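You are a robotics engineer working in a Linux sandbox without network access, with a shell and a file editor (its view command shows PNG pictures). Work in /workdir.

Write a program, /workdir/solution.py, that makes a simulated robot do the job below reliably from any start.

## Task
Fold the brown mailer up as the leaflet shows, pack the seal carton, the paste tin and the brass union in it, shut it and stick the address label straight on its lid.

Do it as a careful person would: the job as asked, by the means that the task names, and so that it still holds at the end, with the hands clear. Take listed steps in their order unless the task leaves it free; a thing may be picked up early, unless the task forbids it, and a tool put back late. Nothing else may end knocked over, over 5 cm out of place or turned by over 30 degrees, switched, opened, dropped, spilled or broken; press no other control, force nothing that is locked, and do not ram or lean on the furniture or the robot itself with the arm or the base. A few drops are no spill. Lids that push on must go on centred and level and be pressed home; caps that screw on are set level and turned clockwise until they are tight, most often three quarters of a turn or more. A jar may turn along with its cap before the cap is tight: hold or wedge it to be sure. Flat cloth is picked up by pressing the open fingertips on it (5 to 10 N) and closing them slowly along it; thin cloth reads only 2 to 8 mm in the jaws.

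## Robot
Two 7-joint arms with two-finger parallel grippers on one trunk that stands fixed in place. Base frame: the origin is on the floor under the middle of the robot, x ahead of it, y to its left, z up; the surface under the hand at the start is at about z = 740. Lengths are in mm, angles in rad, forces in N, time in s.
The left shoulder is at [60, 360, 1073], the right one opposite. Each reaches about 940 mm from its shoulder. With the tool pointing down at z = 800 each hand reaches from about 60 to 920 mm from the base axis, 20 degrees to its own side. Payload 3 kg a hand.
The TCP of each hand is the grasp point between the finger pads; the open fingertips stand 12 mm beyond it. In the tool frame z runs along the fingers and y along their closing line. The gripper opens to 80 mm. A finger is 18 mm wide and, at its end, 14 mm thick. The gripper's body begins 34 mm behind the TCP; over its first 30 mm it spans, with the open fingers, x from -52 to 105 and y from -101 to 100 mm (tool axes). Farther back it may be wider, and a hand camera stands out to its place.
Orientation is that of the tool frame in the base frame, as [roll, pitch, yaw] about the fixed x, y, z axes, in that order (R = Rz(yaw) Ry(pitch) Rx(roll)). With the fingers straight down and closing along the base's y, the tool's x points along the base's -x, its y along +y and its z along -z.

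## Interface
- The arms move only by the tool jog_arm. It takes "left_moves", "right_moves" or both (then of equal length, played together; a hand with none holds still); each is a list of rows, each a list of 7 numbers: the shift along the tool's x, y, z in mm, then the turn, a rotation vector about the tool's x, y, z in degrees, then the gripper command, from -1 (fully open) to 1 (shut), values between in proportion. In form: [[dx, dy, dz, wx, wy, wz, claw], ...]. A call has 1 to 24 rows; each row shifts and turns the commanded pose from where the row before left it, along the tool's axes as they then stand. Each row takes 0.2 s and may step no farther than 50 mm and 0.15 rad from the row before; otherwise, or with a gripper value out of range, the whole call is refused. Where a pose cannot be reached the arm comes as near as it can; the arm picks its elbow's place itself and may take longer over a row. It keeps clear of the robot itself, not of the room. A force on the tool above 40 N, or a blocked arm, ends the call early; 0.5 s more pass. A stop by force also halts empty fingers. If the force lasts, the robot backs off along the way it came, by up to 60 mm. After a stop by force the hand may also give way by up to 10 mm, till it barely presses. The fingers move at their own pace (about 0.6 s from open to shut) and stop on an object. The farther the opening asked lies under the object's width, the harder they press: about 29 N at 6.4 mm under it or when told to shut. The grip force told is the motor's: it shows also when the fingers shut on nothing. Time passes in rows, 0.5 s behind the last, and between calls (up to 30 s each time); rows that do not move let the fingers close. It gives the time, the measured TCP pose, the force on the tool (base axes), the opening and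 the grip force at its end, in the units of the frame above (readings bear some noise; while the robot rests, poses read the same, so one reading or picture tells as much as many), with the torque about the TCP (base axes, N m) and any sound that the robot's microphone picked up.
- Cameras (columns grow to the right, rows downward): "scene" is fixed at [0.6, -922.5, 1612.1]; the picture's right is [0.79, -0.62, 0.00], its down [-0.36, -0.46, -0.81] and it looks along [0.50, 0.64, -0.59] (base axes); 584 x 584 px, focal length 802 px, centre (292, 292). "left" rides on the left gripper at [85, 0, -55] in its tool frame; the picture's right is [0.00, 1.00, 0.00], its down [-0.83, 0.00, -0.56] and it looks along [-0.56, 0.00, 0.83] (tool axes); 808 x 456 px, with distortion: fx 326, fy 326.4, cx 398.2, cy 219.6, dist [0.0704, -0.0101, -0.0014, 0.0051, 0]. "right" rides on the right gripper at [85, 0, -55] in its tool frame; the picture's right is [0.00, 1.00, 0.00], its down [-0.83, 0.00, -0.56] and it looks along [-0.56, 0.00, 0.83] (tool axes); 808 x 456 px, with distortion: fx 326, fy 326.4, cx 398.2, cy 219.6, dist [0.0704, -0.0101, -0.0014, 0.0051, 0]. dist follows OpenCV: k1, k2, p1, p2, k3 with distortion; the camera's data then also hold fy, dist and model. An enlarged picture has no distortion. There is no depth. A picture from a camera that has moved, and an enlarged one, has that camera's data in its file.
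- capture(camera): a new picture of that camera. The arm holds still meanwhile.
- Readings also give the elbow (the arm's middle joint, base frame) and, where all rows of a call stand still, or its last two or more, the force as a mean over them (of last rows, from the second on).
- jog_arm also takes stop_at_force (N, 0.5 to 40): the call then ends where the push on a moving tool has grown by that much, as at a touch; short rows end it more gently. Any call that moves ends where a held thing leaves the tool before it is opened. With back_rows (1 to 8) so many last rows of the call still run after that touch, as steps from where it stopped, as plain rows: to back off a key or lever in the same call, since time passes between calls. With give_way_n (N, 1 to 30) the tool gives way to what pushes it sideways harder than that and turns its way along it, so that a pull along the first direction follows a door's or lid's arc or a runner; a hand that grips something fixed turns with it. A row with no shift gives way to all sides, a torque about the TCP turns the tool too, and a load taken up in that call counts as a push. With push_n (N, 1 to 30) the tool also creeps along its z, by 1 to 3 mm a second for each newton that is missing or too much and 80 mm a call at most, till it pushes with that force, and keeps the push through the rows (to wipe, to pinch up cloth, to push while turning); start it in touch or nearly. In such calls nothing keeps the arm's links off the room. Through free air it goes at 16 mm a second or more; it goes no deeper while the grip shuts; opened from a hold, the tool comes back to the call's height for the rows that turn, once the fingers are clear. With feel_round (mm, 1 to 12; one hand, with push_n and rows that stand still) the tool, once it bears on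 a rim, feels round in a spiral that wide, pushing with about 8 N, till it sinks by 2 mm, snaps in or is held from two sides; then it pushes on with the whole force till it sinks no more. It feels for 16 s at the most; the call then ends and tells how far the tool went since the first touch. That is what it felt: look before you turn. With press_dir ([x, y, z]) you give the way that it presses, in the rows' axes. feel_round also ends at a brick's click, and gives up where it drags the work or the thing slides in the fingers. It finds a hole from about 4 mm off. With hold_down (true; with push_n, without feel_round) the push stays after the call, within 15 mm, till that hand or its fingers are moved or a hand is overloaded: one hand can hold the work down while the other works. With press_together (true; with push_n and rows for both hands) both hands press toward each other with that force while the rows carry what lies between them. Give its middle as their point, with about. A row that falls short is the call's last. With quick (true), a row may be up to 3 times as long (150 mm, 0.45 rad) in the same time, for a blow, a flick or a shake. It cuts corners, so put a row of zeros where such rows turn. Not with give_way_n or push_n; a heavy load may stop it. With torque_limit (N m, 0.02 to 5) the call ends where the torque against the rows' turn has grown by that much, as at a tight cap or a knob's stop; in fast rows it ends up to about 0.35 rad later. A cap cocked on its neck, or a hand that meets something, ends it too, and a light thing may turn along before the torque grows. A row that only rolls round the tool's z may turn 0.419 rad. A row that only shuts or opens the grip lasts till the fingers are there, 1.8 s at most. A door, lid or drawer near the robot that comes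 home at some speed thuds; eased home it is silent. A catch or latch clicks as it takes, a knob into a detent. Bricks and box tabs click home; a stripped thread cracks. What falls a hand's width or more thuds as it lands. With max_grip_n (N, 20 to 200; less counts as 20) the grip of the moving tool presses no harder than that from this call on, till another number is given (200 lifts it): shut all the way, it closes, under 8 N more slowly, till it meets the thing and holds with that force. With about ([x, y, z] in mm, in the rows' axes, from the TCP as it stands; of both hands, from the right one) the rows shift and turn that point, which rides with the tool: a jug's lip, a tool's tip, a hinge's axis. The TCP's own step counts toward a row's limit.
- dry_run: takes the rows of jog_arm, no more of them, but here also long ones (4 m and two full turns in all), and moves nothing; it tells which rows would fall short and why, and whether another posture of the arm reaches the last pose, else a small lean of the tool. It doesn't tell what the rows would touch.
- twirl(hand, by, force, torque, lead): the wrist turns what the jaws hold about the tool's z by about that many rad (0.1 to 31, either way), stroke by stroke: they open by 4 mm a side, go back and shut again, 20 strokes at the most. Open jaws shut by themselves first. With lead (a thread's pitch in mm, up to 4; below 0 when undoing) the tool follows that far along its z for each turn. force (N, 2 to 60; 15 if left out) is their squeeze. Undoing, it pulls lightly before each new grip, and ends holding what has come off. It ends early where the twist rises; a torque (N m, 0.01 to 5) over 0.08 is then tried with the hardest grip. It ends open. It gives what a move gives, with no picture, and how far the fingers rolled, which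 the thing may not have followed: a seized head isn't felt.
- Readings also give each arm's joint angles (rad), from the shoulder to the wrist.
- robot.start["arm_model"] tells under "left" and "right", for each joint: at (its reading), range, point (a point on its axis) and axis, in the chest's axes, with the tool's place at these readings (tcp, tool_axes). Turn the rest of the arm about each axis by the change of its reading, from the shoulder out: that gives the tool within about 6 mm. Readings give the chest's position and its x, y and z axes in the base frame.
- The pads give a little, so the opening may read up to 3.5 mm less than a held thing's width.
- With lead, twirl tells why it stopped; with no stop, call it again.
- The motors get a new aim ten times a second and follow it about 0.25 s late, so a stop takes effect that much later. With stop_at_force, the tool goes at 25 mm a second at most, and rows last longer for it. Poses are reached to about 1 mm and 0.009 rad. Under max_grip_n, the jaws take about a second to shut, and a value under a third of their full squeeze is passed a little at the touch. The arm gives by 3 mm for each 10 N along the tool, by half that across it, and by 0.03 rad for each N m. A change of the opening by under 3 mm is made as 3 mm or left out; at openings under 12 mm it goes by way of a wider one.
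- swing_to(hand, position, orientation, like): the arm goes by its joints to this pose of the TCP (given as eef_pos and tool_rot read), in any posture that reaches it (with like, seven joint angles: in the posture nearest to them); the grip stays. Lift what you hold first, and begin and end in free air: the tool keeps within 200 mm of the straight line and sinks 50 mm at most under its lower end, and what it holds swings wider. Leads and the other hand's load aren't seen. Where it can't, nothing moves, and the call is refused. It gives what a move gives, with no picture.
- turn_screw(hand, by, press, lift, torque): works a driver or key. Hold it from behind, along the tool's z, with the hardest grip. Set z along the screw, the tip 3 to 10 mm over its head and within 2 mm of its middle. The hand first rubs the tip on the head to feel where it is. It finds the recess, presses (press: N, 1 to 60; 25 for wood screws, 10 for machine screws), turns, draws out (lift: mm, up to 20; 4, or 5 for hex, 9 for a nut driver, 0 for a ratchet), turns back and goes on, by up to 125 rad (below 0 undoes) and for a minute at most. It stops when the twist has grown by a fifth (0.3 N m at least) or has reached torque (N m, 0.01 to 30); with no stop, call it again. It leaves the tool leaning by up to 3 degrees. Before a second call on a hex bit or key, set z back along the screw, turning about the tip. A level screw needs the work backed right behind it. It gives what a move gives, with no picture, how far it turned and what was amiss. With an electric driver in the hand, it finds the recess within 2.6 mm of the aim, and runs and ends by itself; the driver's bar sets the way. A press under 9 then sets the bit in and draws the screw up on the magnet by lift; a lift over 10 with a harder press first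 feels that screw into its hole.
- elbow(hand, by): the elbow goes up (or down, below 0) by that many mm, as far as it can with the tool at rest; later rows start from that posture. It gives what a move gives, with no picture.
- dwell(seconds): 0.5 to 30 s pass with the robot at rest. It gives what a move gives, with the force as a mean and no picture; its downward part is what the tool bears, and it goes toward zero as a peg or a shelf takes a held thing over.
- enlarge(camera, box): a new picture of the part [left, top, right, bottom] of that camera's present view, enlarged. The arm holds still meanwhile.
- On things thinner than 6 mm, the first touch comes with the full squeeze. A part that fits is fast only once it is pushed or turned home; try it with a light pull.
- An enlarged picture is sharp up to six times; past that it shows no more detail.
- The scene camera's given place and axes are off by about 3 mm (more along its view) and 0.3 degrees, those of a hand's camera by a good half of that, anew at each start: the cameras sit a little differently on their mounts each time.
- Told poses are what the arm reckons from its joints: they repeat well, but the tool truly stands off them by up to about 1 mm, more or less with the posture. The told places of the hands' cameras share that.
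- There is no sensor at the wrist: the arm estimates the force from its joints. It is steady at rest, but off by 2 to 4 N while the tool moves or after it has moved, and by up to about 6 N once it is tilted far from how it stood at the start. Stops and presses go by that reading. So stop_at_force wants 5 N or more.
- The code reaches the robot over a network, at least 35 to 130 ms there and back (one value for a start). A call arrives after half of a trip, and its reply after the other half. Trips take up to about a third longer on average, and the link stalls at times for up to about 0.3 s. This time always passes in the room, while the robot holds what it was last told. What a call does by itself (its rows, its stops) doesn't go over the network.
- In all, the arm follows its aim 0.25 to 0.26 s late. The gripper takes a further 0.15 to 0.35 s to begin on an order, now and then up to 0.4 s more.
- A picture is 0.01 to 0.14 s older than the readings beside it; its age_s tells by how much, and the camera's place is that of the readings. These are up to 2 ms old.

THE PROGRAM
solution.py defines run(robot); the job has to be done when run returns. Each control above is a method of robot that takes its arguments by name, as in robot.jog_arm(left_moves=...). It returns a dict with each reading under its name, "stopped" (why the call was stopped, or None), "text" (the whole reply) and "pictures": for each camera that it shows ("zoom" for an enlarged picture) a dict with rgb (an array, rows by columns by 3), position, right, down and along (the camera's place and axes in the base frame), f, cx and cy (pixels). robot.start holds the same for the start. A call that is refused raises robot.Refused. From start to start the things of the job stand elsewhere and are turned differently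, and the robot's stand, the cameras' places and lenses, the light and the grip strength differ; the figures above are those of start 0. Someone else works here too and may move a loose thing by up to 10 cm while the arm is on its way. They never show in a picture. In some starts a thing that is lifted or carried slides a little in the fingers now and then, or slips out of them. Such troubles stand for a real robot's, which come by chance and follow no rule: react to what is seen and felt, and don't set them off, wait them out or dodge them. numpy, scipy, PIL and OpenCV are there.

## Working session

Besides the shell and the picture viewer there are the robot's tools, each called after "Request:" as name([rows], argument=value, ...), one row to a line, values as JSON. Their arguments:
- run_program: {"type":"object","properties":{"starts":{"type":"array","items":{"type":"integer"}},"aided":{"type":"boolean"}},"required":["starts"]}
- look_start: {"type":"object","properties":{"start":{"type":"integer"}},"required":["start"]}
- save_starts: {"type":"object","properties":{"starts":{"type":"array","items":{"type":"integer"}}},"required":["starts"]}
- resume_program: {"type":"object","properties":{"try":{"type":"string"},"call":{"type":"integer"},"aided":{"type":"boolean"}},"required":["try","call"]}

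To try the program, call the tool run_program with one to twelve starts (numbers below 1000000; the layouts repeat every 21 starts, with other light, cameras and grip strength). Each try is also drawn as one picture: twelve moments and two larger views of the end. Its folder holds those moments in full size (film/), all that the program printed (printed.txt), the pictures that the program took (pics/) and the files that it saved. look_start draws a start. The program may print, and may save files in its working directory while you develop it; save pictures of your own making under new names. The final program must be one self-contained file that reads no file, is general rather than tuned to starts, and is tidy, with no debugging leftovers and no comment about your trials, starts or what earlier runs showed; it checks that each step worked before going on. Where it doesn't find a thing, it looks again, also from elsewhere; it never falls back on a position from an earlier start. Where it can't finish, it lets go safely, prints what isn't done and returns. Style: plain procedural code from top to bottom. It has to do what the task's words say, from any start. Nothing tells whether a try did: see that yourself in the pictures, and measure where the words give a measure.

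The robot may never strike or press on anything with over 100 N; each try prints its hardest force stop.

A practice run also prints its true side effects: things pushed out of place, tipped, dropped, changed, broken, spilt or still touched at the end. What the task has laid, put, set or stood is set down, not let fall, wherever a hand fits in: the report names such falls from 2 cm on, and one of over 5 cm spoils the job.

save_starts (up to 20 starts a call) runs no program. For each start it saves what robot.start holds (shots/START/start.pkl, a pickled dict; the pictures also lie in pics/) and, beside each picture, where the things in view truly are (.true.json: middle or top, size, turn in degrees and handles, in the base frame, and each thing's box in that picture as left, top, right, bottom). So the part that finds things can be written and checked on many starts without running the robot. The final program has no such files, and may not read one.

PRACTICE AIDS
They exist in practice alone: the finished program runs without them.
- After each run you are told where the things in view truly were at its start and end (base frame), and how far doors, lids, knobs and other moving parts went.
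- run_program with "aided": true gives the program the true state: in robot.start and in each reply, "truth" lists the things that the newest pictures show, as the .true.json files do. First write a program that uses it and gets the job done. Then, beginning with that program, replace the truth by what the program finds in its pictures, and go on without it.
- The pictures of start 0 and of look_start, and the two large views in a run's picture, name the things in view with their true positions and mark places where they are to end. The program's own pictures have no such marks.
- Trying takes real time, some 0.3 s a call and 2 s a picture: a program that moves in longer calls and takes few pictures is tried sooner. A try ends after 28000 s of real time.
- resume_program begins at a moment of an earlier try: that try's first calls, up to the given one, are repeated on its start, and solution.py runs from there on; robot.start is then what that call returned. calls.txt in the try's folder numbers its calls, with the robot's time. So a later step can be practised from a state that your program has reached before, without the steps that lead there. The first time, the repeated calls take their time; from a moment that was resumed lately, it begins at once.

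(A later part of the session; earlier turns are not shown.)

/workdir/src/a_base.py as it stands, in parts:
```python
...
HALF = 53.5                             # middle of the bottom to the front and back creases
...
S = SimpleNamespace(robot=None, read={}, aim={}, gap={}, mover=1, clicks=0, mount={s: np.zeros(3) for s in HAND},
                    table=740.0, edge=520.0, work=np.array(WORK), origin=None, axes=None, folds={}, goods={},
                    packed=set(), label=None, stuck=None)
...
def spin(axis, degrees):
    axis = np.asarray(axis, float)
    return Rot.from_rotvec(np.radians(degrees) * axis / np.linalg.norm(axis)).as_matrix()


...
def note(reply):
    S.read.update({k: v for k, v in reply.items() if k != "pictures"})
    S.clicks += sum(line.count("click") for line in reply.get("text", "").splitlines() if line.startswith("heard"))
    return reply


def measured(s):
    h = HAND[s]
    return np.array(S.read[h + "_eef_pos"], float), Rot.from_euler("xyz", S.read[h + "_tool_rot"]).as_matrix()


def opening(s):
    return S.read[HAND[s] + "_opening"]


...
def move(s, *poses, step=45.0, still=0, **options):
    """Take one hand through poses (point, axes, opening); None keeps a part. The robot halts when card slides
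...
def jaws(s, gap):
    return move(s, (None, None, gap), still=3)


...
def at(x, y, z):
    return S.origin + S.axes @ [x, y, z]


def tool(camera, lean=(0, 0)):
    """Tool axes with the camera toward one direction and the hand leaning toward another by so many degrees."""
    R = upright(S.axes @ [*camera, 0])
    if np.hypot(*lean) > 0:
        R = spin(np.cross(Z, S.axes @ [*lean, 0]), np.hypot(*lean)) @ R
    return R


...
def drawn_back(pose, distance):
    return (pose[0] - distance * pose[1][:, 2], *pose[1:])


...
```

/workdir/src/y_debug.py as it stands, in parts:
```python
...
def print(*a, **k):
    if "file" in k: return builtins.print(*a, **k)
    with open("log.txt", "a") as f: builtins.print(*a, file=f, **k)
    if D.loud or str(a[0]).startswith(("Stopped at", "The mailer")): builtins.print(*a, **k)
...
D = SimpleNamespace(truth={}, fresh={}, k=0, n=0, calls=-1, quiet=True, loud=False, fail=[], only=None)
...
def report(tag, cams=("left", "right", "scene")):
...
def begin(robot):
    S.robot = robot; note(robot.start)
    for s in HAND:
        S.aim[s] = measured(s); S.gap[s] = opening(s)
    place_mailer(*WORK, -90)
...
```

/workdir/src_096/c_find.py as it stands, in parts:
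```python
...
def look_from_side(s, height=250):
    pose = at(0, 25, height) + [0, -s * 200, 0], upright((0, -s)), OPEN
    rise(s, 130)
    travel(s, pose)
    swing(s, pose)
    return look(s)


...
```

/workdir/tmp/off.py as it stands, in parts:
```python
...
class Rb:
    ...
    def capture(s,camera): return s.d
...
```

```bash
cd /workdir; cat tmp/pm.py; cat exp.sh res.sh; cat src/y_debug.py; cat src/e_square.py
```

```text
import sys;sys.path.insert(0,'/workdir/tmp')
from off import *
ims=[]
for f in sys.argv[1:]:
    im=cv2.imread(f)[:,:,::-1].copy(); cv2.putText(im,f.split('/')[-1],(10,30),0,0.9,(255,0,0),2); ims.append(cv2.resize(im,(808,456)))
sheet(ims,3,500)
#!/bin/sh
# usage: exp.sh RUN checkpoint  < body   -> dev main that resumes with a body given on stdin (no indent)
cat > tmp/body.py
python3 - "$@" <<'P'
import sys,pickle,textwrap
run,cp=sys.argv[1:3];b=open(f'runs/{run}/cp_{cp}.pkl','rb').read()
open('src/z_run.py','w').write('def run(robot):\n    restore(robot, %r)\n%s\n'%(b,textwrap.indent(open('tmp/body.py').read(),'    ')));print('call',pickle.loads(b)[2])
P
sh build.sh 2>&1 | tail -3
#!/bin/sh
# usage: res.sh RUN checkpoint 'statements' -> dev main that resumes
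python3 - "$@" <<'P'
import sys,pickle
run,cp,st=sys.argv[1:4];b=open(f'runs/{run}/cp_{cp}.pkl','rb').read()
open('src/z_run.py','w').write('def run(robot):\n    restore(robot, %r)\n    %s\n'%(b,st));print('call',pickle.loads(b)[2])
P
sh build.sh


import pickle, builtins
def print(*a, **k):
    if "file" in k: return builtins.print(*a, **k)
    with open("log.txt", "a") as f: builtins.print(*a, file=f, **k)
    if D.loud or str(a[0]).startswith(("Stopped at", "The mailer")): builtins.print(*a, **k)
np.set_printoptions(precision=1, suppress=True, linewidth=200)
D = SimpleNamespace(truth={}, fresh={}, k=0, n=0, calls=-1, quiet=True, loud=False, fail=[], only=None)
_note = note
def note(reply):
    D.calls += 1
    if reply.get("truth"):
        D.fresh = {t["name"]: t for t in reply["truth"]}; D.truth.update(D.fresh)
    for l in reply.get("text", "").split("\n"):
        if l.startswith("heard"): print("   ", l)
    if "left_joint angles" in reply:
        with open("joints.txt", "a") as f: print("%.1f" % reply["time"], np.round(reply["left_joint angles"], 2).tolist(), np.round(reply["right_joint angles"], 2).tolist(), np.array(reply["left_wrist_force"]), np.array(reply["right_wrist_force"]), file=f)
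    D.last = reply
    return _note(reply)
_look = look
def look(s):
    view = _look(s); D.k += 1
    P = dict(D.last["pictures"][HAND[s]]); P["rgb"] = cv2.imencode(".png", np.ascontiguousarray(P["rgb"]))[1]
    pickle.dump((s, {**S.read, "pictures": {HAND[s]: P}, "all": dict(D.truth), "S": state()}), open("v%03d.pkl" % D.k, "wb"))
    return view
def state(): return {k: v for k, v in vars(S).items() if k not in ("robot", "read")}
def checkpoint(name):
    note(S.robot.dwell(seconds=0.5)) if 0 else move(1 if S.gap[1] > 1 else -1, still=1)
    pickle.dump((state(), D.truth, D.calls, D.k), open("cp_%s.pkl" % name.replace(" ", "_"), "wb")); print("== %s: call %d t=%.0f v%d" % (name, D.calls, S.read["time"], D.k))
def restore(robot, blob):
    st, D.truth, calls, D.k = pickle.loads(blob); vars(S).update(st); S.robot = robot; note(robot.start); D.calls = calls
def debug_stop(s, reply, p):
    known = ('time', 'left_', 'right_', 'chest', 'left joints', 'right joints', 'stop')
    print("  !!", HAND[s], "t=%.0f" % reply["time"], (reply["stopped"] or "")[:90], "err", measured(s)[0] - p,
          [l[55:170] for l in reply["text"].split("\n") if not l.startswith(known)], np.array(S.read[HAND[s] + "_joint angles"]))
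def short(n): return n[13:].replace("right ", "R").replace("left ", "L").replace(" wall", "").replace("front", "f").replace("back", "b").replace(" ear", "E").replace("lid wing", "wing").replace("wall ", "")
def angles(seen):
    if D.only: return " ".join("%s=%.0f" % (short(n), t["now"]) for n, t in sorted(seen.items()) if "now" in t and re.search(D.only, n))
    return " ".join("%s=%.0f" % (short(n), t["now"]) for n, t in sorted(seen.items()) if "now" in t and abs(t["now"]) > 1.5 and abs(t["now"] - 90) > (3.5 if "ear" in n or "inner" in n or "outer" in n or "top" in n else -1))
def report(tag, cams=("left", "right", "scene")):
    if tag in D.fail:
        D.fail.remove(tag); print("  forced stop at", tag); raise Stopped("forced")
    if D.quiet is True or (D.quiet and tag not in D.quiet): return
    seen = {}
    for c in cams:
        note(S.robot.capture(camera=c)); seen.update(D.fresh)
    m = D.truth["brown mailer"]
    print("%-14s t=%.0f" % (tag, S.read["time"]), angles(seen),
          "| d", (S.axes.T @ (np.array(m["centre"]) - S.origin)).round(), m["yaw"], m["tilt"], "L", (S.axes.T @ force(-1)).round(), "R", (S.axes.T @ force(1)).round(), "o %.0f %.0f" % (opening(-1), opening(1)))
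show = report
def tname(n):
    side, _, part = n.partition(" ")
    return "brown mailer " + ({"front": "front wall", "back": "back wall", "lid": "lid", "tuck": "tuck flap", "bottom": "bottom"}[n] if not part else side + " " + {"wing": "lid wing", "outer": "outer wall", "inner": "inner wall", "top": "wall top"}.get(part, part))
def log(tag, *a):
    if tag == "filled": return
    t = D.truth.get({"blank": "brown mailer", "mailer": "brown mailer", "label": "address label"}.get(tag, tag))
    if t is not None:
        e = np.array(a[0][:3]) - [*t["centre"][:2], t["yaw"] + 90 * (tag == "label")]; e[2] = wrap(e[2], 180 if tag in SIZE else 360) * (tag != "paste tin")
        if tag in SIZE and (tag not in D.fresh or a[1] < -0.05 or (abs(e) < 5).all()): return
        print("  %s t=%.0f" % (tag, S.read["time"]), np.array(a[0]).round(), "err", e, "%.2f" % a[1],
              *["%s=%.0f/%.0f" % (short(tname(n)), v, D.truth.get(tname(n), {}).get("now", 999)) for n, v in (a[2].items() if tag == "mailer" else [])])
    else: print("  %s t=%.0f" % (tag, S.read["time"]), *[np.round(x, 2) if isinstance(x, (float, np.ndarray)) else {k: round(v) for k, v in x.items()} if isinstance(x, dict) else x for x in a])
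def begin(robot):
    S.robot = robot; note(robot.start)
    for s in HAND:
        S.aim[s] = measured(s); S.gap[s] = opening(s)
    place_mailer(*WORK, -90)
def dev_look(s):
    look_from_side(s); print("  raised:", angles(D.fresh), "d", (S.axes.T @ (np.array(D.truth["brown mailer"]["centre"]) - S.origin)).round(), D.truth["brown mailer"]["yaw"])


def force(s):
    return np.array(S.read[HAND[s] + "_wrist_force"], float)


# ---------------------------------------------------------------- laying the blank square at the table's edge

# Edges at which a finger turns the blank anticlockwise, each as a point and the way it is pushed.
PUSHES = (((195, -49.5), (0, 1)), ((-195, 49.5), (0, -1)), ((77, 235), (-1, 0)), ((131, 174), (-1, 0)),
          ((-139.5, -77), (1, 0)), ((100, -110), (0, 1)))


def touch(s, pose, newtons, hold=False):
    """Come down to a pose that is a little above a surface, and press on that surface."""
    rise(s, 130)
    travel(s, drawn_back(pose, 110))
    move(s, drawn_back(pose, 12))
    move(s, pose, step=6)
    press(s, newtons, hold)


def slide_blank(shift):
    """Drag the blank under two fingertips. They slip on it by about a third."""
    aside(-1)
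    R = spin(Y, -14) @ upright((-1, 0))
    touch(1, (at(*MIDDLE) + 9 * Z - TIP * R[:, 2], R, OPEN), 10)
    way = shift * min(1.45, 190 / np.linalg.norm(shift))
    move(1, (S.aim[1][0] + [*way, 0],), step=6, push_n=10)
    back_off(1, 120)
    aside(1)


def turn_blank(degrees):
    """Pin the blank's middle with the right hand and push one of its edges round with the left."""
    way, middle = np.sign(degrees), at(*MIDDLE)
    first, last = -2.0, np.degrees(np.arccos((S.edge + 28 - middle[0]) / 200))

    def stroke(push):
        """How far a push can go, between the right arm's place and the table's edge, and how handy it lies."""
        direction = heading(at(way * push[0][0], push[0][1], 0) - middle)
        room = (last - direction if way > 0 else direction - first) * (first <= direction <= last)
        return min(room, abs(degrees)), -abs(direction - 75)

    push = max(PUSHES, key=stroke)
    (x, y), (dx, dy) = push
    ahead = S.axes @ [way * dx, dy, 0]
    R = spin(np.cross(Z, ahead), 12) @ upright(way * np.cross(ahead, Z))
    contact = at(way * x, y, 10) - (NARROW / 2 + THICK) * ahead - TIP * R[:, 2]
    aside(-1)
    pin = spin(X, 24) @ upright((0, -1))
    touch(1, (middle + 10 * Z - TIP * pin[:, 2], pin, NARROW), 9, hold=True)
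    touch(-1, (contact - 8 * ahead, R, NARROW), 6)
    contact[2] = measured(-1)[0][2] + 0.4
    back_off(-1, 6)
    move(-1, (contact - 8 * ahead, R), step=1.5)
    turns = [spin(Z, way * a) for a in np.linspace(0, stroke(push)[0] + 2, 2 + int(stroke(push)[0] / 4))]
    move(-1, *[(middle + T @ (contact - middle), T @ R) for T in turns], step=8)
    move(-1, (S.aim[-1][0] - 5 * turns[-1] @ ahead + 6 * Z,), step=4)
    back_off(-1, 120)
    aside(-1)
    back_off(1, 120)
    aside(1)


def square_blank():
    for _ in range(14):
        inspect()
        shift, turn = work_middle() - at(*MIDDLE)[:2], wrap(-90 - heading(S.axes[:, 0]))
        try:
            if not (-35 if abs(turn) > 3.5 else -8) < shift[0] < 8 or abs(shift[1]) > 15:
                slide_blank(shift)
            elif abs(turn) > 3.5:
                turn_blank(turn)
            else:
                return
        except Stopped:
            free_hands()
    raise Failed("the blank could not be laid square at the table's edge")
```

```bash
cd /workdir; grep capture runs/097_start3006/calls.txt | tail -12 | tr '\n' ';'; P=runs/097_start3006/pics; python3 tmp/pm.py $P/445_left.png $P/450_right.png runs/097_start3006/film/09_661s.png $P/513_left.png $P/518_right.png runs/097_start3006/film/10_775s.png $P/539_left.png $P/544_right.png $P/568_left.png
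```

```text
279 432.2 s capture;284 436.3 s capture;326 525.5 s capture;331 531.6 s capture;396 634.0 s capture;401 640.5 s capture;461 735.5 s capture;466 739.3 s capture;487 765.0 s capture;492 768.7 s capture;515 796.0 s capture;520 800.4 s capture;
```

View /workdir/tmp/a.png

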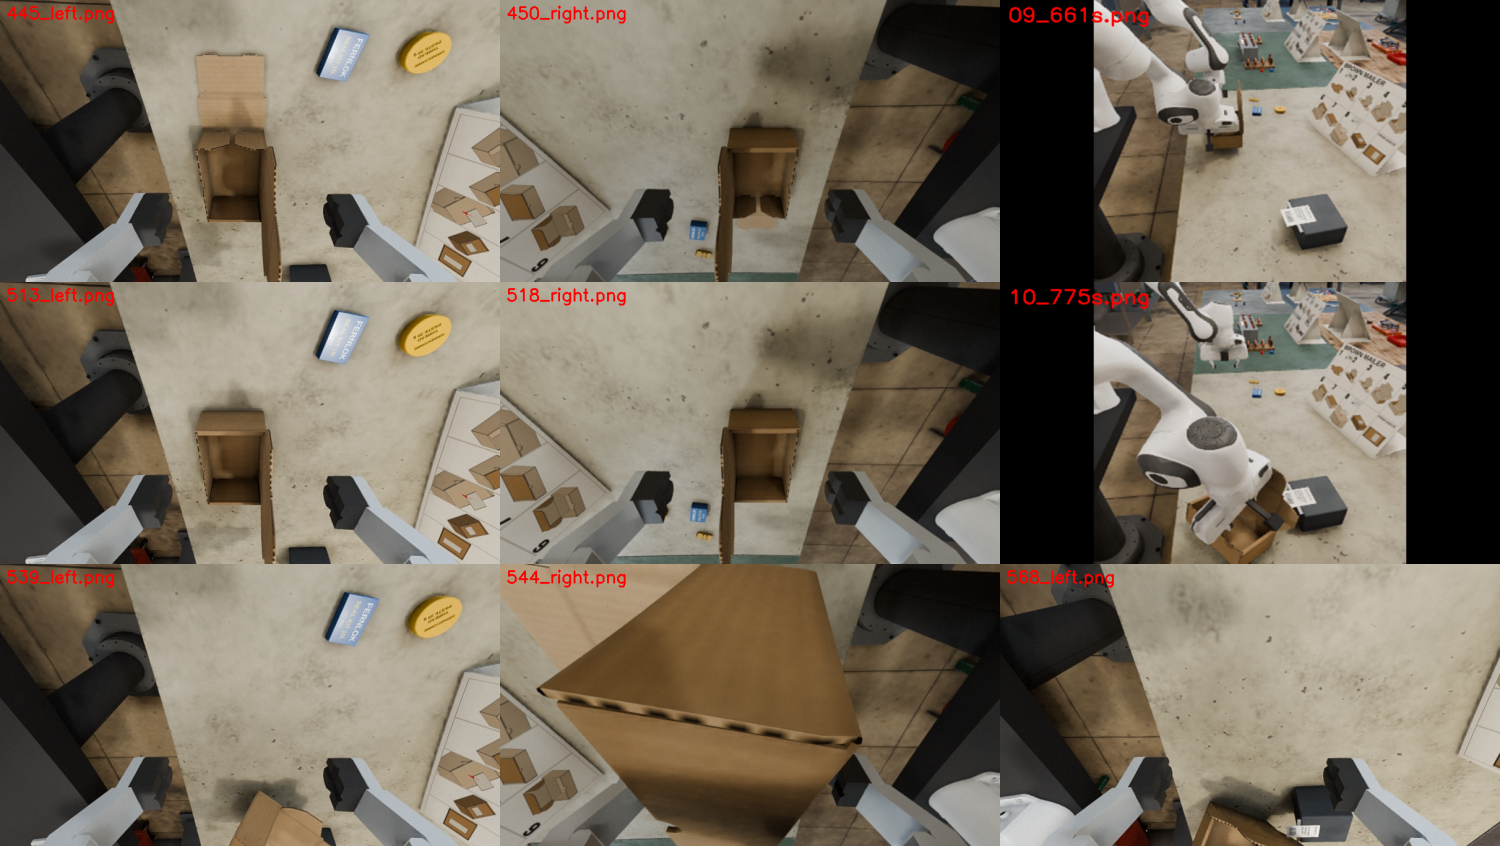

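```bash
cd /workdir; cat build.sh; cat > src/z_run.py <<'E'
def run(robot):
    begin(robot); D.quiet = False; D.loud = True
    S.gap[1] = 0
    print(measured(1)[0], opening(1), S.aim[1][1].round(2))
    report("held")
    S.robot.enlarge(camera="scene", box=[60, 180, 330, 450])
    look_from_side(-1)
    jaws(1, 40)
    report("open")
    S.robot.enlarge(camera="scene", box=[60, 180, 330, 450])
    p = drawn_back(S.aim[1], 70)[0] - 12 * S.axes[:, 1]
    move(1, (p,), step=20)
    report("up")
    S.robot.enlarge(camera="scene", box=[60, 180, 330, 450])
E
sh build.sh; python3 -c "import solution"
```

```text
cat src/a_base.py $(ls src/[b-x]_*.py) src/y_debug.py src/z_run.py > solution.py; python3 -m pyflakes solution.py 2>/dev/null; python3 -c "import ast;ast.parse(open('solution.py').read())"
```

Request:
resume_program(try="097_start3006", call=478, aided=true)

```text
start 3006: the program ran to its end; ended at 763 s after 19 calls; force stops 0; side effects: spk mailer front is still touched; picture: runs/098_start3006/film.png
truly, at the start (base frame, mm): brown mailer middle [544.0, 76.0, 741.0], turned -105.0 degrees; seal carton middle [654.0, 337.0, 748.0], turned -101.0 degrees; brown mailer inside top [548.0, 75.0, 743.0], turned -105.0 degrees; paste tin middle [854.0, 174.0, 748.0], turned -145.0 degrees; brass union middle [805.0, 246.0, 748.0], turned 155.0 degrees; address label middle [738.0, -307.0, 815.0], turned -84.0 degrees; brown mailer left front ear middle [496.0, 207.0, 741.0], turned to -0.0 degrees (shut 90.0, open 0.0); brown mailer right lid wing middle [674.0, -67.0, 741.0], turned to 0.0 degrees (shut 90.0, open 0.0); brown mailer right back ear middle [592.0, -55.0, 741.0], turned to 0.0 degrees (shut 90.0, open 0.0);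 label feeder middle [784.0, -302.0, 777.0], turned -84.0 degrees; brown mailer left wall top middle [585.0, 225.0, 741.0], turned to 0.0 degrees (shut 90.0, open 0.0); brown mailer left inner wall middle [593.0, 256.0, 741.0], turned to 0.0 degrees (shut 90.0, open 0.0); brown mailer left outer wall middle [576.0, 194.0, 741.0], turned to -0.0 degrees (shut 90.0, open 0.0); brown mailer front wall middle [465.0, 98.0, 741.0], turned to 0.0 degrees (shut 90.0, open 0.0); brown mailer right inner wall middle [494.0, -104.0, 741.0], turned to 0.0 degrees (shut 90.0, open 0.0); brown mailer right wall top middle [503.0, -73.0, 741.0], turned to 0.0 degrees (shut 90.0, open 0.0)
truly, at the end (base frame, mm): brown mailer middle [499.0, 151.0, 790.0], turned -92.0 degrees; seal carton middle [725.0, 365.0, 748.0], turned -101.0 degrees; paste tin middle [829.0, 366.0, 749.0], turned -145.0 degrees; brass union middle [724.0, 485.0, 748.0], turned 156.0 degrees; address label middle [738.0, -307.0, 815.0], turned -84.0 degrees; brown mailer front wall middle [498.0, 152.0, 851.0], turned to 89.9 degrees (shut 90.0, open 0.0); brown mailer right front ear middle [506.0, 61.0, 832.0], turned to 89.5 degrees (shut 90.0, open 0.0); brown mailer right inner wall middle [522.0, 64.0, 807.0], turned to 92.3 degrees (shut 90.0, open 0.0); brown mailer right outer wall middle [521.0, 57.0, 806.0], turned to 89.5 degrees (shut 90.0, open 0.0); brown mailer right wall top middle [547.0, 59.0, 820.0], turned to 87.0 degrees (shut 90.0, open 0.0); brown mailer back wall middle [550.0, 148.0, 757.0], turned to 89.5 degrees (shut 90.0, open 0.0); brown mailer left inner wall middle [528.0, 236.0, 802.0], turned to 90.7 degrees (shut 90.0, open 0.0); brown mailer left outer wall middle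 [527.0, 243.0, 802.0], turned to 89.5 degrees (shut 90.0, open 0.0); brown mailer left wall top middle [553.0, 240.0, 816.0], turned to 88.6 degrees (shut 90.0, open 0.0); brown mailer lid middle [621.0, 146.0, 794.0], turned to -0.4 degrees (shut 90.0, open 0.0); brown mailer left back ear middle [541.0, 239.0, 774.0], turned to 89.5 degrees (shut 90.0, open 0.0)
truly, parts that move: brown mailer left front ear turns from 90 (shut) to 0 (open) degrees: -0 at the start, -0 to 158.1 on the way, 89.5 at the end; brown mailer right lid wing turns from 90 (shut) to 0 (open) degrees: 0 at the start, 0 to 0 on the way, 0 at the end; brown mailer right back ear turns from 90 (shut) to 0 (open) degrees: 0 at the start, -24.5 to 159.3 on the way, 89.5 at the end; brown mailer left wall top turns from 90 (shut) to 0 (open) degrees: 0 at the start, 0 to 99.3 on the way, 88.6 at the end; brown mailer left inner wall turns from 90 (shut) to 0 (open) degrees: 0 at the start, 0 to 119.6 on the way, 90.7 at the end; brown mailer left outer wall turns from 90 (shut) to 0 (open) degrees: -0 at the start, -0 to 90.5 on the way, 89.5 at the end; brown mailer front wall turns from 90 (shut) to 0 (open) degrees: 0 at the start, 0 to 117 on the way, 89.9 at the end; brown mailer right inner wall turns from 90 (shut) to 0 (open) degrees: 0 at the start, 0 to 119.7 on the way, 92.3 at the end
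[506.  123.  782.7] 2.2 [[-0. -1. -0.]
 [-1.  0. -0.]
 [ 0.  0. -1.]]
held           t=755 b=89 f=90 | d [-2. -1.  2.] -90.0 0 L [ 2.  0. -1.] R [0. 1. 2.] o 78 2
open           t=761 b=90 f=90 | d [-2. 18.  2.] -90.0 0 L [ 1.  0. -0.] R [0. 0. 2.] o 78 40
up             t=763 b=90 f=90 | d [ -0. -61.  50.] -92.0 61 L [-0. -0. -1.] R [-1.  0.  0.] o 78 40
```

```bash
cd /workdir; ls runs/098_start3006/pics | grep png; P=runs/098_start3006/pics; python3 tmp/pm.py $(ls $P/*.png | grep -v scene | tail -12)
```

```text
532_left.png
533_right.png
534_scene.png
535_zoom.png
540_left.png
542_left.png
543_right.png
544_scene.png
545_zoom.png
547_left.png
548_right.png
549_scene.png
550_zoom.png
```

View /workdir/tmp/a.png

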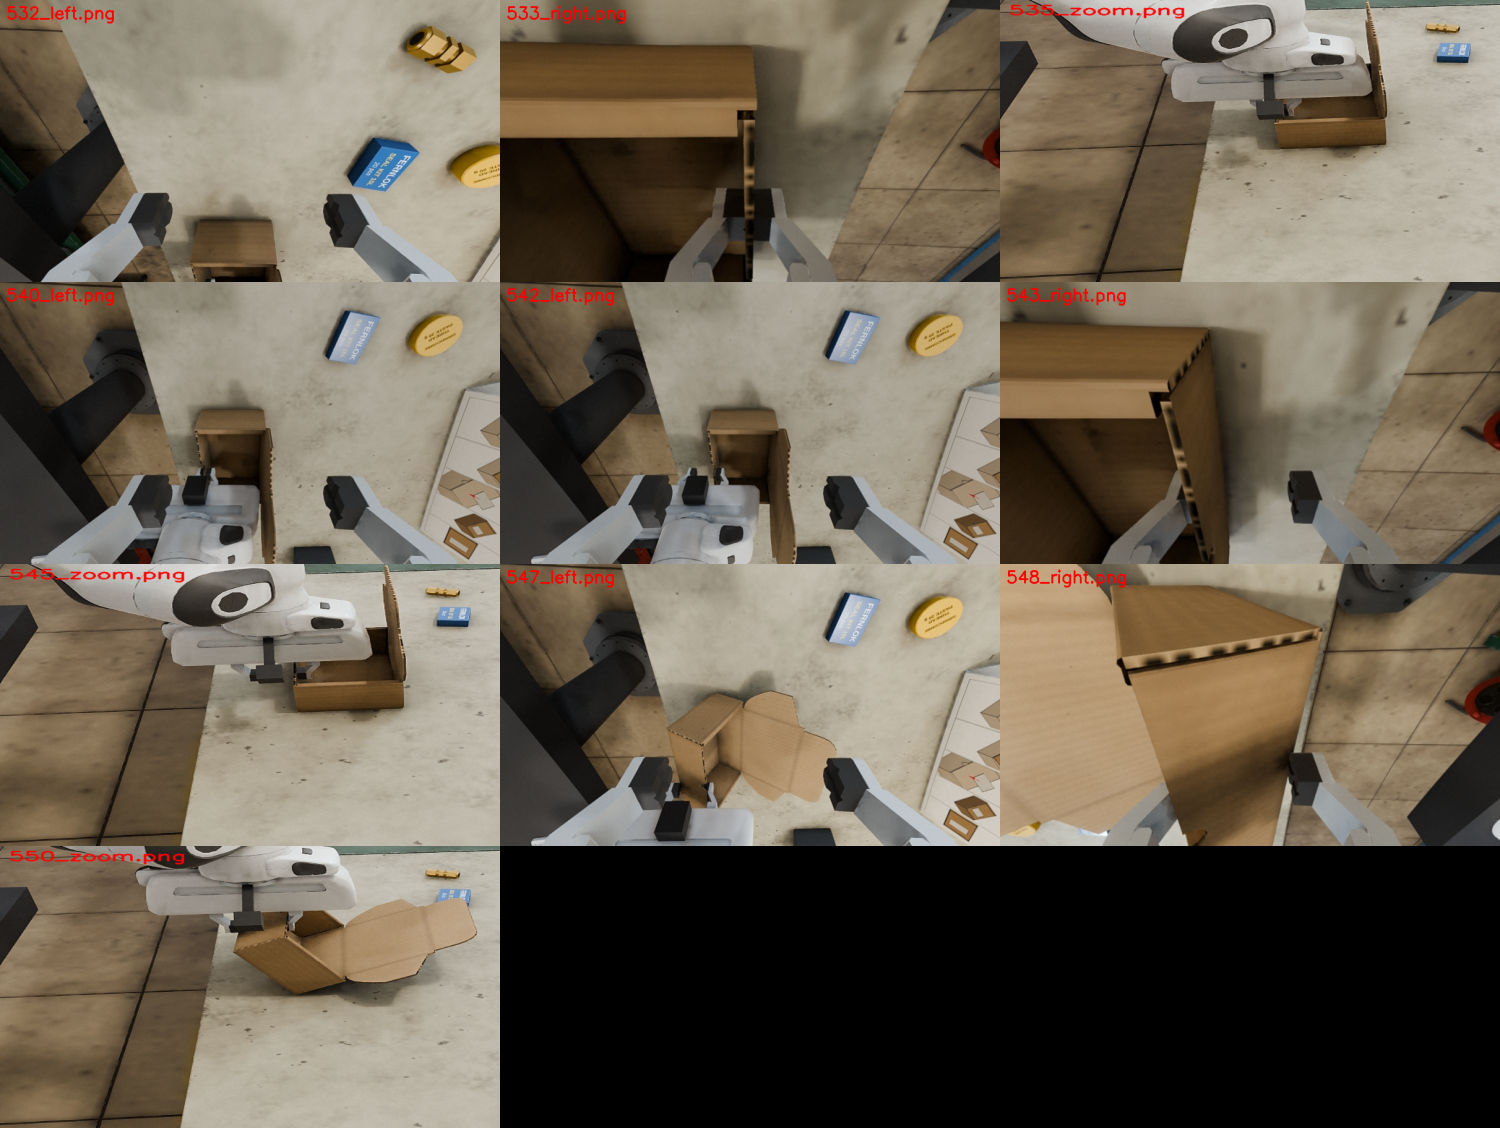

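```bash
cd /workdir; cat > src/z_run.py <<'E'
def run(robot):
    begin(robot); D.quiet = False; D.loud = True
    S.gap[1] = 0
    R = lambda t: report(t, ("right",))
    R("held")
    for g in (14, 40, 0, 40, 78, 0, 14):
        jaws(1, g); R("gap %d" % g)
    jaws(1, 40); R("40")
    for dz in (-5, -10, -10):
        move(1, (S.aim[1][0] + dz * Z,), step=4); R("down")
    jaws(1, 0); R("0")
    jaws(1, 40); R("40")
    move(1, (S.aim[1][0] + 25 * Z,), step=4); R("up")
E
sh build.sh; python3 -c "import solution"
```

```text
(no output)
```

Request:
resume_program(try="097_start3006", call=478, aided=true)

```text
start 3006: the program crashed; ended at 774 s after 22 calls; force stops 1, the hardest at 43 N; side effects: spk mailer front is still touched; picture: runs/099_start3006/film.png
truly, at the start (base frame, mm): brown mailer middle [544.0, 76.0, 741.0], turned -105.0 degrees; seal carton middle [654.0, 337.0, 748.0], turned -101.0 degrees; brown mailer inside top [548.0, 75.0, 743.0], turned -105.0 degrees; paste tin middle [854.0, 174.0, 748.0], turned -145.0 degrees; brass union middle [805.0, 246.0, 748.0], turned 155.0 degrees; address label middle [738.0, -307.0, 815.0], turned -84.0 degrees; brown mailer left front ear middle [496.0, 207.0, 741.0], turned to -0.0 degrees (shut 90.0, open 0.0); brown mailer right lid wing middle [674.0, -67.0, 741.0], turned to 0.0 degrees (shut 90.0, open 0.0); brown mailer right back ear middle [592.0, -55.0, 741.0], turned to 0.0 degrees (shut 90.0, open 0.0); label feeder middle [784.0, -302.0, 777.0], turned -84.0 degrees; brown mailer left wall top middle [585.0, 225.0, 741.0], turned to 0.0 degrees (shut 90.0, open 0.0); brown mailer left inner wall middle [593.0, 256.0, 741.0], turned to 0.0 degrees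 (shut 90.0, open 0.0); brown mailer left outer wall middle [576.0, 194.0, 741.0], turned to -0.0 degrees (shut 90.0, open 0.0); brown mailer front wall middle [465.0, 98.0, 741.0], turned to 0.0 degrees (shut 90.0, open 0.0); brown mailer right inner wall middle [494.0, -104.0, 741.0], turned to 0.0 degrees (shut 90.0, open 0.0); brown mailer right wall top middle [503.0, -73.0, 741.0], turned to 0.0 degrees (shut 90.0, open 0.0)
truly, at the end (base frame, mm): brown mailer middle [581.0, 154.0, 741.0], turned -91.0 degrees; seal carton middle [725.0, 365.0, 748.0], turned -101.0 degrees; brown mailer inside top [585.0, 154.0, 743.0], turned -91.0 degrees; paste tin middle [829.0, 366.0, 749.0], turned -145.0 degrees; brass union middle [724.0, 485.0, 748.0], turned 156.0 degrees; address label middle [738.0, -307.0, 815.0], turned -84.0 degrees; brown mailer front wall middle [528.0, 155.0, 770.0], turned to 91.3 degrees (shut 90.0, open 0.0); brown mailer right front ear middle [550.0, 64.0, 769.0], turned to 89.5 degrees (shut 90.0, open 0.0); brown mailer right inner wall middle [580.0, 67.0, 771.0], turned to 92.3 degrees (shut 90.0, open 0.0); brown mailer right wall top middle [580.0, 64.0, 800.0], turned to 86.9 degrees (shut 90.0, open 0.0); brown mailer right outer wall middle [580.0, 60.0, 771.0], turned to 89.5 degrees (shut 90.0, open 0.0); brown mailer back wall middle [634.0, 153.0, 771.0], turned to 89.8 degrees (shut 90.0, open 0.0); brown mailer left inner wall middle [582.0, 240.0, 771.0], turned to 90.7 degrees (shut 90.0, open 0.0); brown mailer left wall top middle [582.0, 244.0, 800.0], turned to 88.6 degrees (shut 90.0, open 0.0); brown mailer left outer wall middle [582.0, 247.0, 771.0], turned to 89.5 degrees (shut 90.0, open 0.0); brown mailer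 lid middle [635.0, 153.0, 851.0], turned to 0.2 degrees (shut 90.0, open 0.0)
truly, parts that move: brown mailer left front ear turns from 90 (shut) to 0 (open) degrees: -0 at the start, -0 to 89.5 on the way, 89.5 at the end; brown mailer right lid wing turns from 90 (shut) to 0 (open) degrees: 0 at the start, 0 to 0 on the way, 0 at the end; brown mailer right back ear turns from 90 (shut) to 0 (open) degrees: 0 at the start, 0 to 0 on the way, 0 at the end; brown mailer left wall top turns from 90 (shut) to 0 (open) degrees: 0 at the start, 0 to 88.6 on the way, 88.6 at the end; brown mailer left inner wall turns from 90 (shut) to 0 (open) degrees: 0 at the start, 0 to 90.7 on the way, 90.7 at the end; brown mailer left outer wall turns from 90 (shut) to 0 (open) degrees: -0 at the start, -0 to 89.5 on the way, 89.5 at the end; brown mailer front wall turns from 90 (shut) to 0 (open) degrees: 0 at the start, 0 to 91.3 on the way, 91.3 at the end; brown mailer right inner wall turns from 90 (shut) to 0 (open) degrees: 0 at the start, 0 to 92.3 on the way, 92.3 at the end
held           t=755 b=89 f=90 | d [-2. -1.  2.] -90.0 0 L [ 2.  0. -1.] R [0. 1. 2.] o 78 2
gap 14         t=757 b=90 f=90 | d [-2.  5.  2.] -90.0 0 L [ 2.  0. -1.] R [0. 1. 2.] o 78 14
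gap 40         t=759 b=90 f=91 | d [-2. 18.  2.] -90.0 0 L [ 2.  0. -1.] R [0. 1. 1.] o 78 40
gap 0          t=761 b=90 f=90 | d [-2.  0.  2.] -90.0 0 L [ 1.  0. -1.] R [0. 1. 1.] o 78 2
gap 40         t=763 b=90 f=90 | d [-2. -2.  1.] -91.0 0 L [ 2.  0. -1.] R [-0.  0.  1.] o 78 40
gap 78         t=765 b=90 f=90 | d [-2. -2.  1.] -91.0 0 L [ 2.  0. -1.] R [-0.  0.  1.] o 78 78
gap 0          t=767 b=90 f=90 | d [-3. -1.  2.] -90.0 0 L [ 2.  0. -1.] R [-0.  0.  1.] o 78 2
gap 14         t=768 b=90 f=91 | d [-2.  5.  2.] -90.0 0 L [ 2.  0. -1.] R [-0. -1.  2.] o 78 14
40             t=770 b=90 f=91 | d [-3. 17.  2.] -90.0 0 L [ 2.  0. -1.] R [-0. -1.  2.] o 78 40
down           t=771 b=90 f=91 | d [-3. 18.  1.] -91.0 0 L [ 2.  0. -1.] R [ 1. -2. 10.] o 78 40
down           t=772 b=90 f=91 | d [-4. 19.  1.] -91.0 0 L [ 2.  0. -1.] R [ 8. -7. 29.] o 78 40
  !! right t=774 stopped in row 3 (right hand): the force on the tool passed its limit at 43 N (the reading err [ 3.4  1.9 24.1] [] [ 0.8  0.7  0.   1.8 -0.1  0.6 -0.7]
Traceback (most recent call last):
  File "solution.py", line 1733, in run
    move(1, (S.aim[1][0] + dz * Z,), step=4); R("down")
    ~~~~^^^^^^^^^^^^^^^^^^^^^^^^^^^^^^^^^^^^
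  File "solution.py", line 115, in move
    raise Stopped(reply["stopped"] or "the %s hand did not reach its pose" % HAND[s])
<run_path>.Stopped: stopped in row 3 (right hand): the force on the tool passed its limit at 43 N (the readings are from after the stop); the commanded pose is now the measured one
```

```bash
cd /workdir; cat > src/z_run.py <<'E'
def run(robot):
    begin(robot); D.quiet = False; D.loud = True
    S.gap[1] = 0
    def y():
        note(S.robot.capture(camera="right"))
        t = D.fresh.get("brown mailer front wall") or D.truth["brown mailer front wall"]
        return t["centre"][0] - measured(1)[0][0]
    def shut(stages, **o):
        for g in stages: move(1, (None, None, g), still=2)
        move(1, (None, None, 0), still=5, **o)
        return opening(1)
    for name, stages, o in (("plain", (), {}), ("14", (14,), {}), ("8", (14, 8), {}), ("5", (14, 5), {}), ("soft", (), dict(max_grip_n=20)), ("plain", (), dict(max_grip_n=200))):
        out = []
        for k in range(7):
            jaws(1, 64)
            o_ = shut(stages, **o)
            jaws(1, 30)
            out.append("%.1f/%.0f" % (o_, y()))
        print(name, S.read["right_grasp_force"], *out)
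E
sh build.sh; python3 -c "import solution"
```

```text
(no output)
```

Request:
resume_program(try="097_start3006", call=478, aided=true)

```text
start 3006: the program ran to its end; ended at 1080 s after 203 calls; force stops 0; side effects: spk mailer front is still touched; picture: runs/100_start3006/film.png
truly, at the start (base frame, mm): brown mailer middle [544.0, 76.0, 741.0], turned -105.0 degrees; seal carton middle [654.0, 337.0, 748.0], turned -101.0 degrees; brown mailer inside top [548.0, 75.0, 743.0], turned -105.0 degrees; paste tin middle [854.0, 174.0, 748.0], turned -145.0 degrees; brass union middle [805.0, 246.0, 748.0], turned 155.0 degrees; address label middle [738.0, -307.0, 815.0], turned -84.0 degrees; brown mailer left front ear middle [496.0, 207.0, 741.0], turned to -0.0 degrees (shut 90.0, open 0.0); brown mailer right lid wing middle [674.0, -67.0, 741.0], turned to 0.0 degrees (shut 90.0, open 0.0); brown mailer right back ear middle [592.0, -55.0, 741.0], turned to 0.0 degrees (shut 90.0, open 0.0); label feeder middle [784.0, -302.0, 777.0], turned -84.0 degrees; brown mailer left wall top middle [585.0, 225.0, 741.0], turned to 0.0 degrees (shut 90.0, open 0.0); brown mailer left inner wall middle [593.0, 256.0, 741.0], turned to 0.0 degrees (shut 90.0, open 0.0); brown mailer left outer wall middle [576.0, 194.0, 741.0], turned to -0.0 degrees (shut 90.0, open 0.0); brown mailer front wall middle [465.0, 98.0, 741.0], turned to 0.0 degrees (shut 90.0, open 0.0); brown mailer right inner wall middle [494.0, -104.0, 741.0], turned to 0.0 degrees (shut 90.0, open 0.0); brown mailer right wall top middle [503.0, -73.0, 741.0], turned to 0.0 degrees (shut 90.0, open 0.0)
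truly, at the end (base frame, mm): brown mailer middle [572.0, 145.0, 742.0], turned -90.0 degrees; seal carton middle [725.0, 365.0, 748.0], turned -101.0 degrees; brown mailer inside top [576.0, 145.0, 743.0], turned -90.0 degrees; paste tin middle [829.0, 366.0, 749.0], turned -145.0 degrees; brass union middle [724.0, 485.0, 748.0], turned 156.0 degrees; address label middle [738.0, -307.0, 815.0], turned -84.0 degrees; brown mailer front wall middle [519.0, 145.0, 771.0], turned to 90.8 degrees (shut 90.0, open 0.0); brown mailer right front ear middle [542.0, 55.0, 769.0], turned to 89.5 degrees (shut 90.0, open 0.0); brown mailer right inner wall middle [572.0, 58.0, 772.0], turned to 92.7 degrees (shut 90.0, open 0.0); brown mailer right wall top middle [572.0, 55.0, 800.0], turned to 86.6 degrees (shut 90.0, open 0.0); brown mailer right outer wall middle [572.0, 51.0, 771.0], turned to 89.5 degrees (shut 90.0, open 0.0); brown mailer back wall middle [625.0, 145.0, 771.0], turned to 89.7 degrees (shut 90.0, open 0.0); brown mailer left inner wall middle [572.0, 231.0, 771.0], turned to 91.1 degrees (shut 90.0, open 0.0); brown mailer left wall top middle [572.0, 235.0, 800.0], turned to 88.2 degrees (shut 90.0, open 0.0); brown mailer left outer wall middle [572.0, 238.0, 771.0], turned to 89.5 degrees (shut 90.0, open 0.0); brown mailer lid middle [626.0, 145.0, 851.0], turned to 0.1 degrees (shut 90.0, open 0.0)
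truly, parts that move: brown mailer left front ear turns from 90 (shut) to 0 (open) degrees: -0 at the start, -0 to 89.5 on the way, 89.5 at the end; brown mailer right lid wing turns from 90 (shut) to 0 (open) degrees: 0 at the start, 0 to 0 on the way, 0 at the end; brown mailer right back ear turns from 90 (shut) to 0 (open) degrees: 0 at the start, 0 to 0 on the way, 0 at the end; brown mailer left wall top turns from 90 (shut) to 0 (open) degrees: 0 at the start, 0 to 88.6 on the way, 88.2 at the end; brown mailer left inner wall turns from 90 (shut) to 0 (open) degrees: 0 at the start, 0 to 91.1 on the way, 91.1 at the end; brown mailer left outer wall turns from 90 (shut) to 0 (open) degrees: -0 at the start, -0 to 89.5 on the way, 89.5 at the end; brown mailer front wall turns from 90 (shut) to 0 (open) degrees: 0 at the start, 0 to 91.3 on the way, 90.8 at the end; brown mailer right inner wall turns from 90 (shut) to 0 (open) degrees: 0 at the start, 0 to 92.7 on the way, 92.7 at the end
plain 0.0 2.5/7 2.5/-6 2.2/14 2.5/10 2.5/-1 2.2/14 2.5/14
14 0.1 2.5/14 2.5/6 2.2/-5 2.2/14 2.8/-1 2.8/-1 2.8/-1
8 0.0 2.5/1 2.2/-6 2.2/13 2.5/0 2.5/13 2.5/13 2.5/13
5 0.1 2.5/6 2.5/-0 2.2/14 2.5/0 2.5/2 2.5/-8 2.5/-0
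soft 0.0 2.5/-0 2.5/-0 2.5/14 2.5/-2 2.2/13 2.5/13 2.5/-13
plain 0.0 2.8/0 2.5/0 2.5/-6 2.2/13 2.5/14 2.5/-5 2.2/14
```

```bash
cd /workdir; cat > src/z_run.py <<'E'
def run(robot):
    begin(robot); D.quiet = False; D.loud = True
    S.gap[1] = 0
    def y():
        note(S.robot.capture(camera="right"))
        t = D.fresh.get("brown mailer front wall") or D.truth["brown mailer front wall"]
        return t["centre"][0] - measured(1)[0][0]
    def shut():
        move(1, (None, None, 0), still=5)
        return opening(1)
    def free():
        for _ in range(10):
            jaws(1, 30)
            if abs(y()) < 9: return
            shut()
    for z, lean, down in ((42, 0, 2), (48, 0, 0), (54, 0, 0), (36, 0, 0), (45, 25, 0), (45, 25, 2), (42, 0, 0)):
        free()
        pose = at(27 + lean, -HALF, z), tool((1, 0), (lean, 0))
        move(1, pose, step=5)
        out = []
        for k in range(7):
            free()
            move(1, pose, step=5)
            jaws(1, 64)
            o_ = shut()
            if down: move(1, (S.aim[1][0] - down * Z,), step=1.5)
            jaws(1, 30)
            out.append("%.1f/%.0f" % (o_, y()))
        print(z, lean, down, *out)
E
sh build.sh; python3 -c "import solution"
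```

```text
(no output)
```

Request:
resume_program(try="097_start3006", call=478, aided=true)

```text
start 3006: the program ran to its end; ended at 1202 s after 381 calls; force stops 0; side effects: none; picture: runs/101_start3006/film.png
truly, at the start (base frame, mm): brown mailer middle [544.0, 76.0, 741.0], turned -105.0 degrees; seal carton middle [654.0, 337.0, 748.0], turned -101.0 degrees; brown mailer inside top [548.0, 75.0, 743.0], turned -105.0 degrees; paste tin middle [854.0, 174.0, 748.0], turned -145.0 degrees; brass union middle [805.0, 246.0, 748.0], turned 155.0 degrees; address label middle [738.0, -307.0, 815.0], turned -84.0 degrees; brown mailer left front ear middle [496.0, 207.0, 741.0], turned to -0.0 degrees (shut 90.0, open 0.0); brown mailer right lid wing middle [674.0, -67.0, 741.0], turned to 0.0 degrees (shut 90.0, open 0.0); brown mailer right back ear middle [592.0, -55.0, 741.0], turned to 0.0 degrees (shut 90.0, open 0.0); label feeder middle [784.0, -302.0, 777.0], turned -84.0 degrees; brown mailer left wall top middle [585.0, 225.0, 741.0], turned to 0.0 degrees (shut 90.0, open 0.0); brown mailer left inner wall middle [593.0, 256.0, 741.0], turned to 0.0 degrees (shut 90.0, open 0.0); brown mailer left outer wall middle [576.0, 194.0, 741.0], turned to -0.0 degrees (shut 90.0, open 0.0); brown mailer front wall middle [465.0, 98.0, 741.0], turned to 0.0 degrees (shut 90.0, open 0.0); brown mailer right inner wall middle [494.0, -104.0, 741.0], turned to 0.0 degrees (shut 90.0, open 0.0); brown mailer right wall top middle [503.0, -73.0, 741.0], turned to 0.0 degrees (shut 90.0, open 0.0)
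truly, at the end (base frame, mm): brown mailer middle [560.0, 152.0, 741.0], turned -90.0 degrees; seal carton middle [725.0, 365.0, 748.0], turned -101.0 degrees; brown mailer inside top [564.0, 152.0, 743.0], turned -90.0 degrees; paste tin middle [829.0, 366.0, 749.0], turned -145.0 degrees; brass union middle [724.0, 485.0, 748.0], turned 156.0 degrees; address label middle [738.0, -307.0, 815.0], turned -84.0 degrees; brown mailer front wall middle [506.0, 152.0, 770.0], turned to 90.2 degrees (shut 90.0, open 0.0); brown mailer right front ear middle [530.0, 62.0, 769.0], turned to 89.5 degrees (shut 90.0, open 0.0); brown mailer right inner wall middle [559.0, 66.0, 771.0], turned to 92.3 degrees (shut 90.0, open 0.0); brown mailer right wall top middle [559.0, 62.0, 800.0], turned to 86.9 degrees (shut 90.0, open 0.0); brown mailer right outer wall middle [559.0, 59.0, 771.0], turned to 89.5 degrees (shut 90.0, open 0.0); brown mailer back wall middle [613.0, 152.0, 771.0], turned to 89.8 degrees (shut 90.0, open 0.0); brown mailer left front ear middle [530.0, 242.0, 769.0], turned to 89.5 degrees (shut 90.0, open 0.0); brown mailer left inner wall middle [560.0, 239.0, 771.0], turned to 90.7 degrees (shut 90.0, open 0.0); brown mailer lid middle [614.0, 152.0, 851.0], turned to -0.0 degrees (shut 90.0, open 0.0); brown mailer left wall top middle [560.0, 242.0, 800.0], turned to 88.6 degrees (shut 90.0, open 0.0)
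truly, parts that move: brown mailer left front ear turns from 90 (shut) to 0 (open) degrees: -0 at the start, -0 to 89.5 on the way, 89.5 at the end; brown mailer right lid wing turns from 90 (shut) to 0 (open) degrees: 0 at the start, 0 to 0 on the way, 0 at the end; brown mailer right back ear turns from 90 (shut) to 0 (open) degrees: 0 at the start, 0 to 0 on the way, 0 at the end; brown mailer left wall top turns from 90 (shut) to 0 (open) degrees: 0 at the start, 0 to 88.6 on the way, 88.6 at the end; brown mailer left inner wall turns from 90 (shut) to 0 (open) degrees: 0 at the start, 0 to 90.7 on the way, 90.7 at the end; brown mailer left outer wall turns from 90 (shut) to 0 (open) degrees: -0 at the start, -0 to 89.5 on the way, 89.5 at the end; brown mailer front wall turns from 90 (shut) to 0 (open) degrees: 0 at the start, 0 to 90.4 on the way, 90.2 at the end; brown mailer right inner wall turns from 90 (shut) to 0 (open) degrees: 0 at the start, 0 to 92.3 on the way, 92.3 at the end
42 0 2 2.8/0 2.8/0 2.8/0 2.8/0 2.8/-0 2.8/-0 2.8/-0
48 0 0 2.8/-0 2.8/-0 2.8/-0 2.8/-0 2.8/-0 2.8/-0 2.8/-0
54 0 0 2.5/-0 2.5/-0 2.5/-0 2.5/-0 2.5/-0 2.5/-0 2.5/-0
36 0 0 2.8/0 2.8/0 2.8/0 2.8/0 2.8/0 2.8/0 2.8/0
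45 25 0 2.8/-0 2.8/-0 2.8/-0 2.8/-0 2.8/-0 2.8/-0 2.8/-0
45 25 2 2.8/-0 2.8/-0 2.8/-0 2.8/-0 2.8/-0 2.8/-0 2.8/-0
42 0 0 2.8/-1 2.8/0 2.8/-1 2.8/-1 2.8/-1 2.8/-0 2.8/-0
```

```bash
cd /workdir; cat > src/z_run.py <<'E'
def run(robot):
    begin(robot); D.quiet = False; D.loud = True
    S.gap[1] = 0
    def y():
        note(S.robot.capture(camera="right"))
        t = D.fresh.get("brown mailer front wall") or D.truth["brown mailer front wall"]
        return t["centre"][0] - measured(1)[0][0]
    def shut():
        move(1, (None, None, 0), still=5)
        return opening(1)
    def free():
        for k in range(10):
            jaws(1, 30)
            if abs(y()) < 9: return
            shut()
    def tilt(): return np.round(Rot.from_matrix(tool((1, 0)).T @ measured(1)[1]).as_rotvec(degrees=True), 2).tolist()
    print("start", tilt(), measured(1)[0])
    for ax, a in ((X, 0), (X, 0.3), (X, -0.3), (X, 0.7), (X, -0.7), (X, 1.5), (X, -1.5), (X, 3), (X, -3), (Y, 0.4), (Y, -0.4), (Y, 5)):
        free()
        pose = at(27, -HALF, 42.5), tool((1, 0)) @ spin(ax, a)
        move(1, pose, step=5)
        out = []
        for k in range(5):
            jaws(1, 64)
            o_ = shut()
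            jaws(1, 30)
            out.append("%.1f/%.0f" % (o_, y()))
        print(ax, a, tilt(), *out)
E
sh build.sh; python3 -c "import solution"
```

```text
(no output)
```

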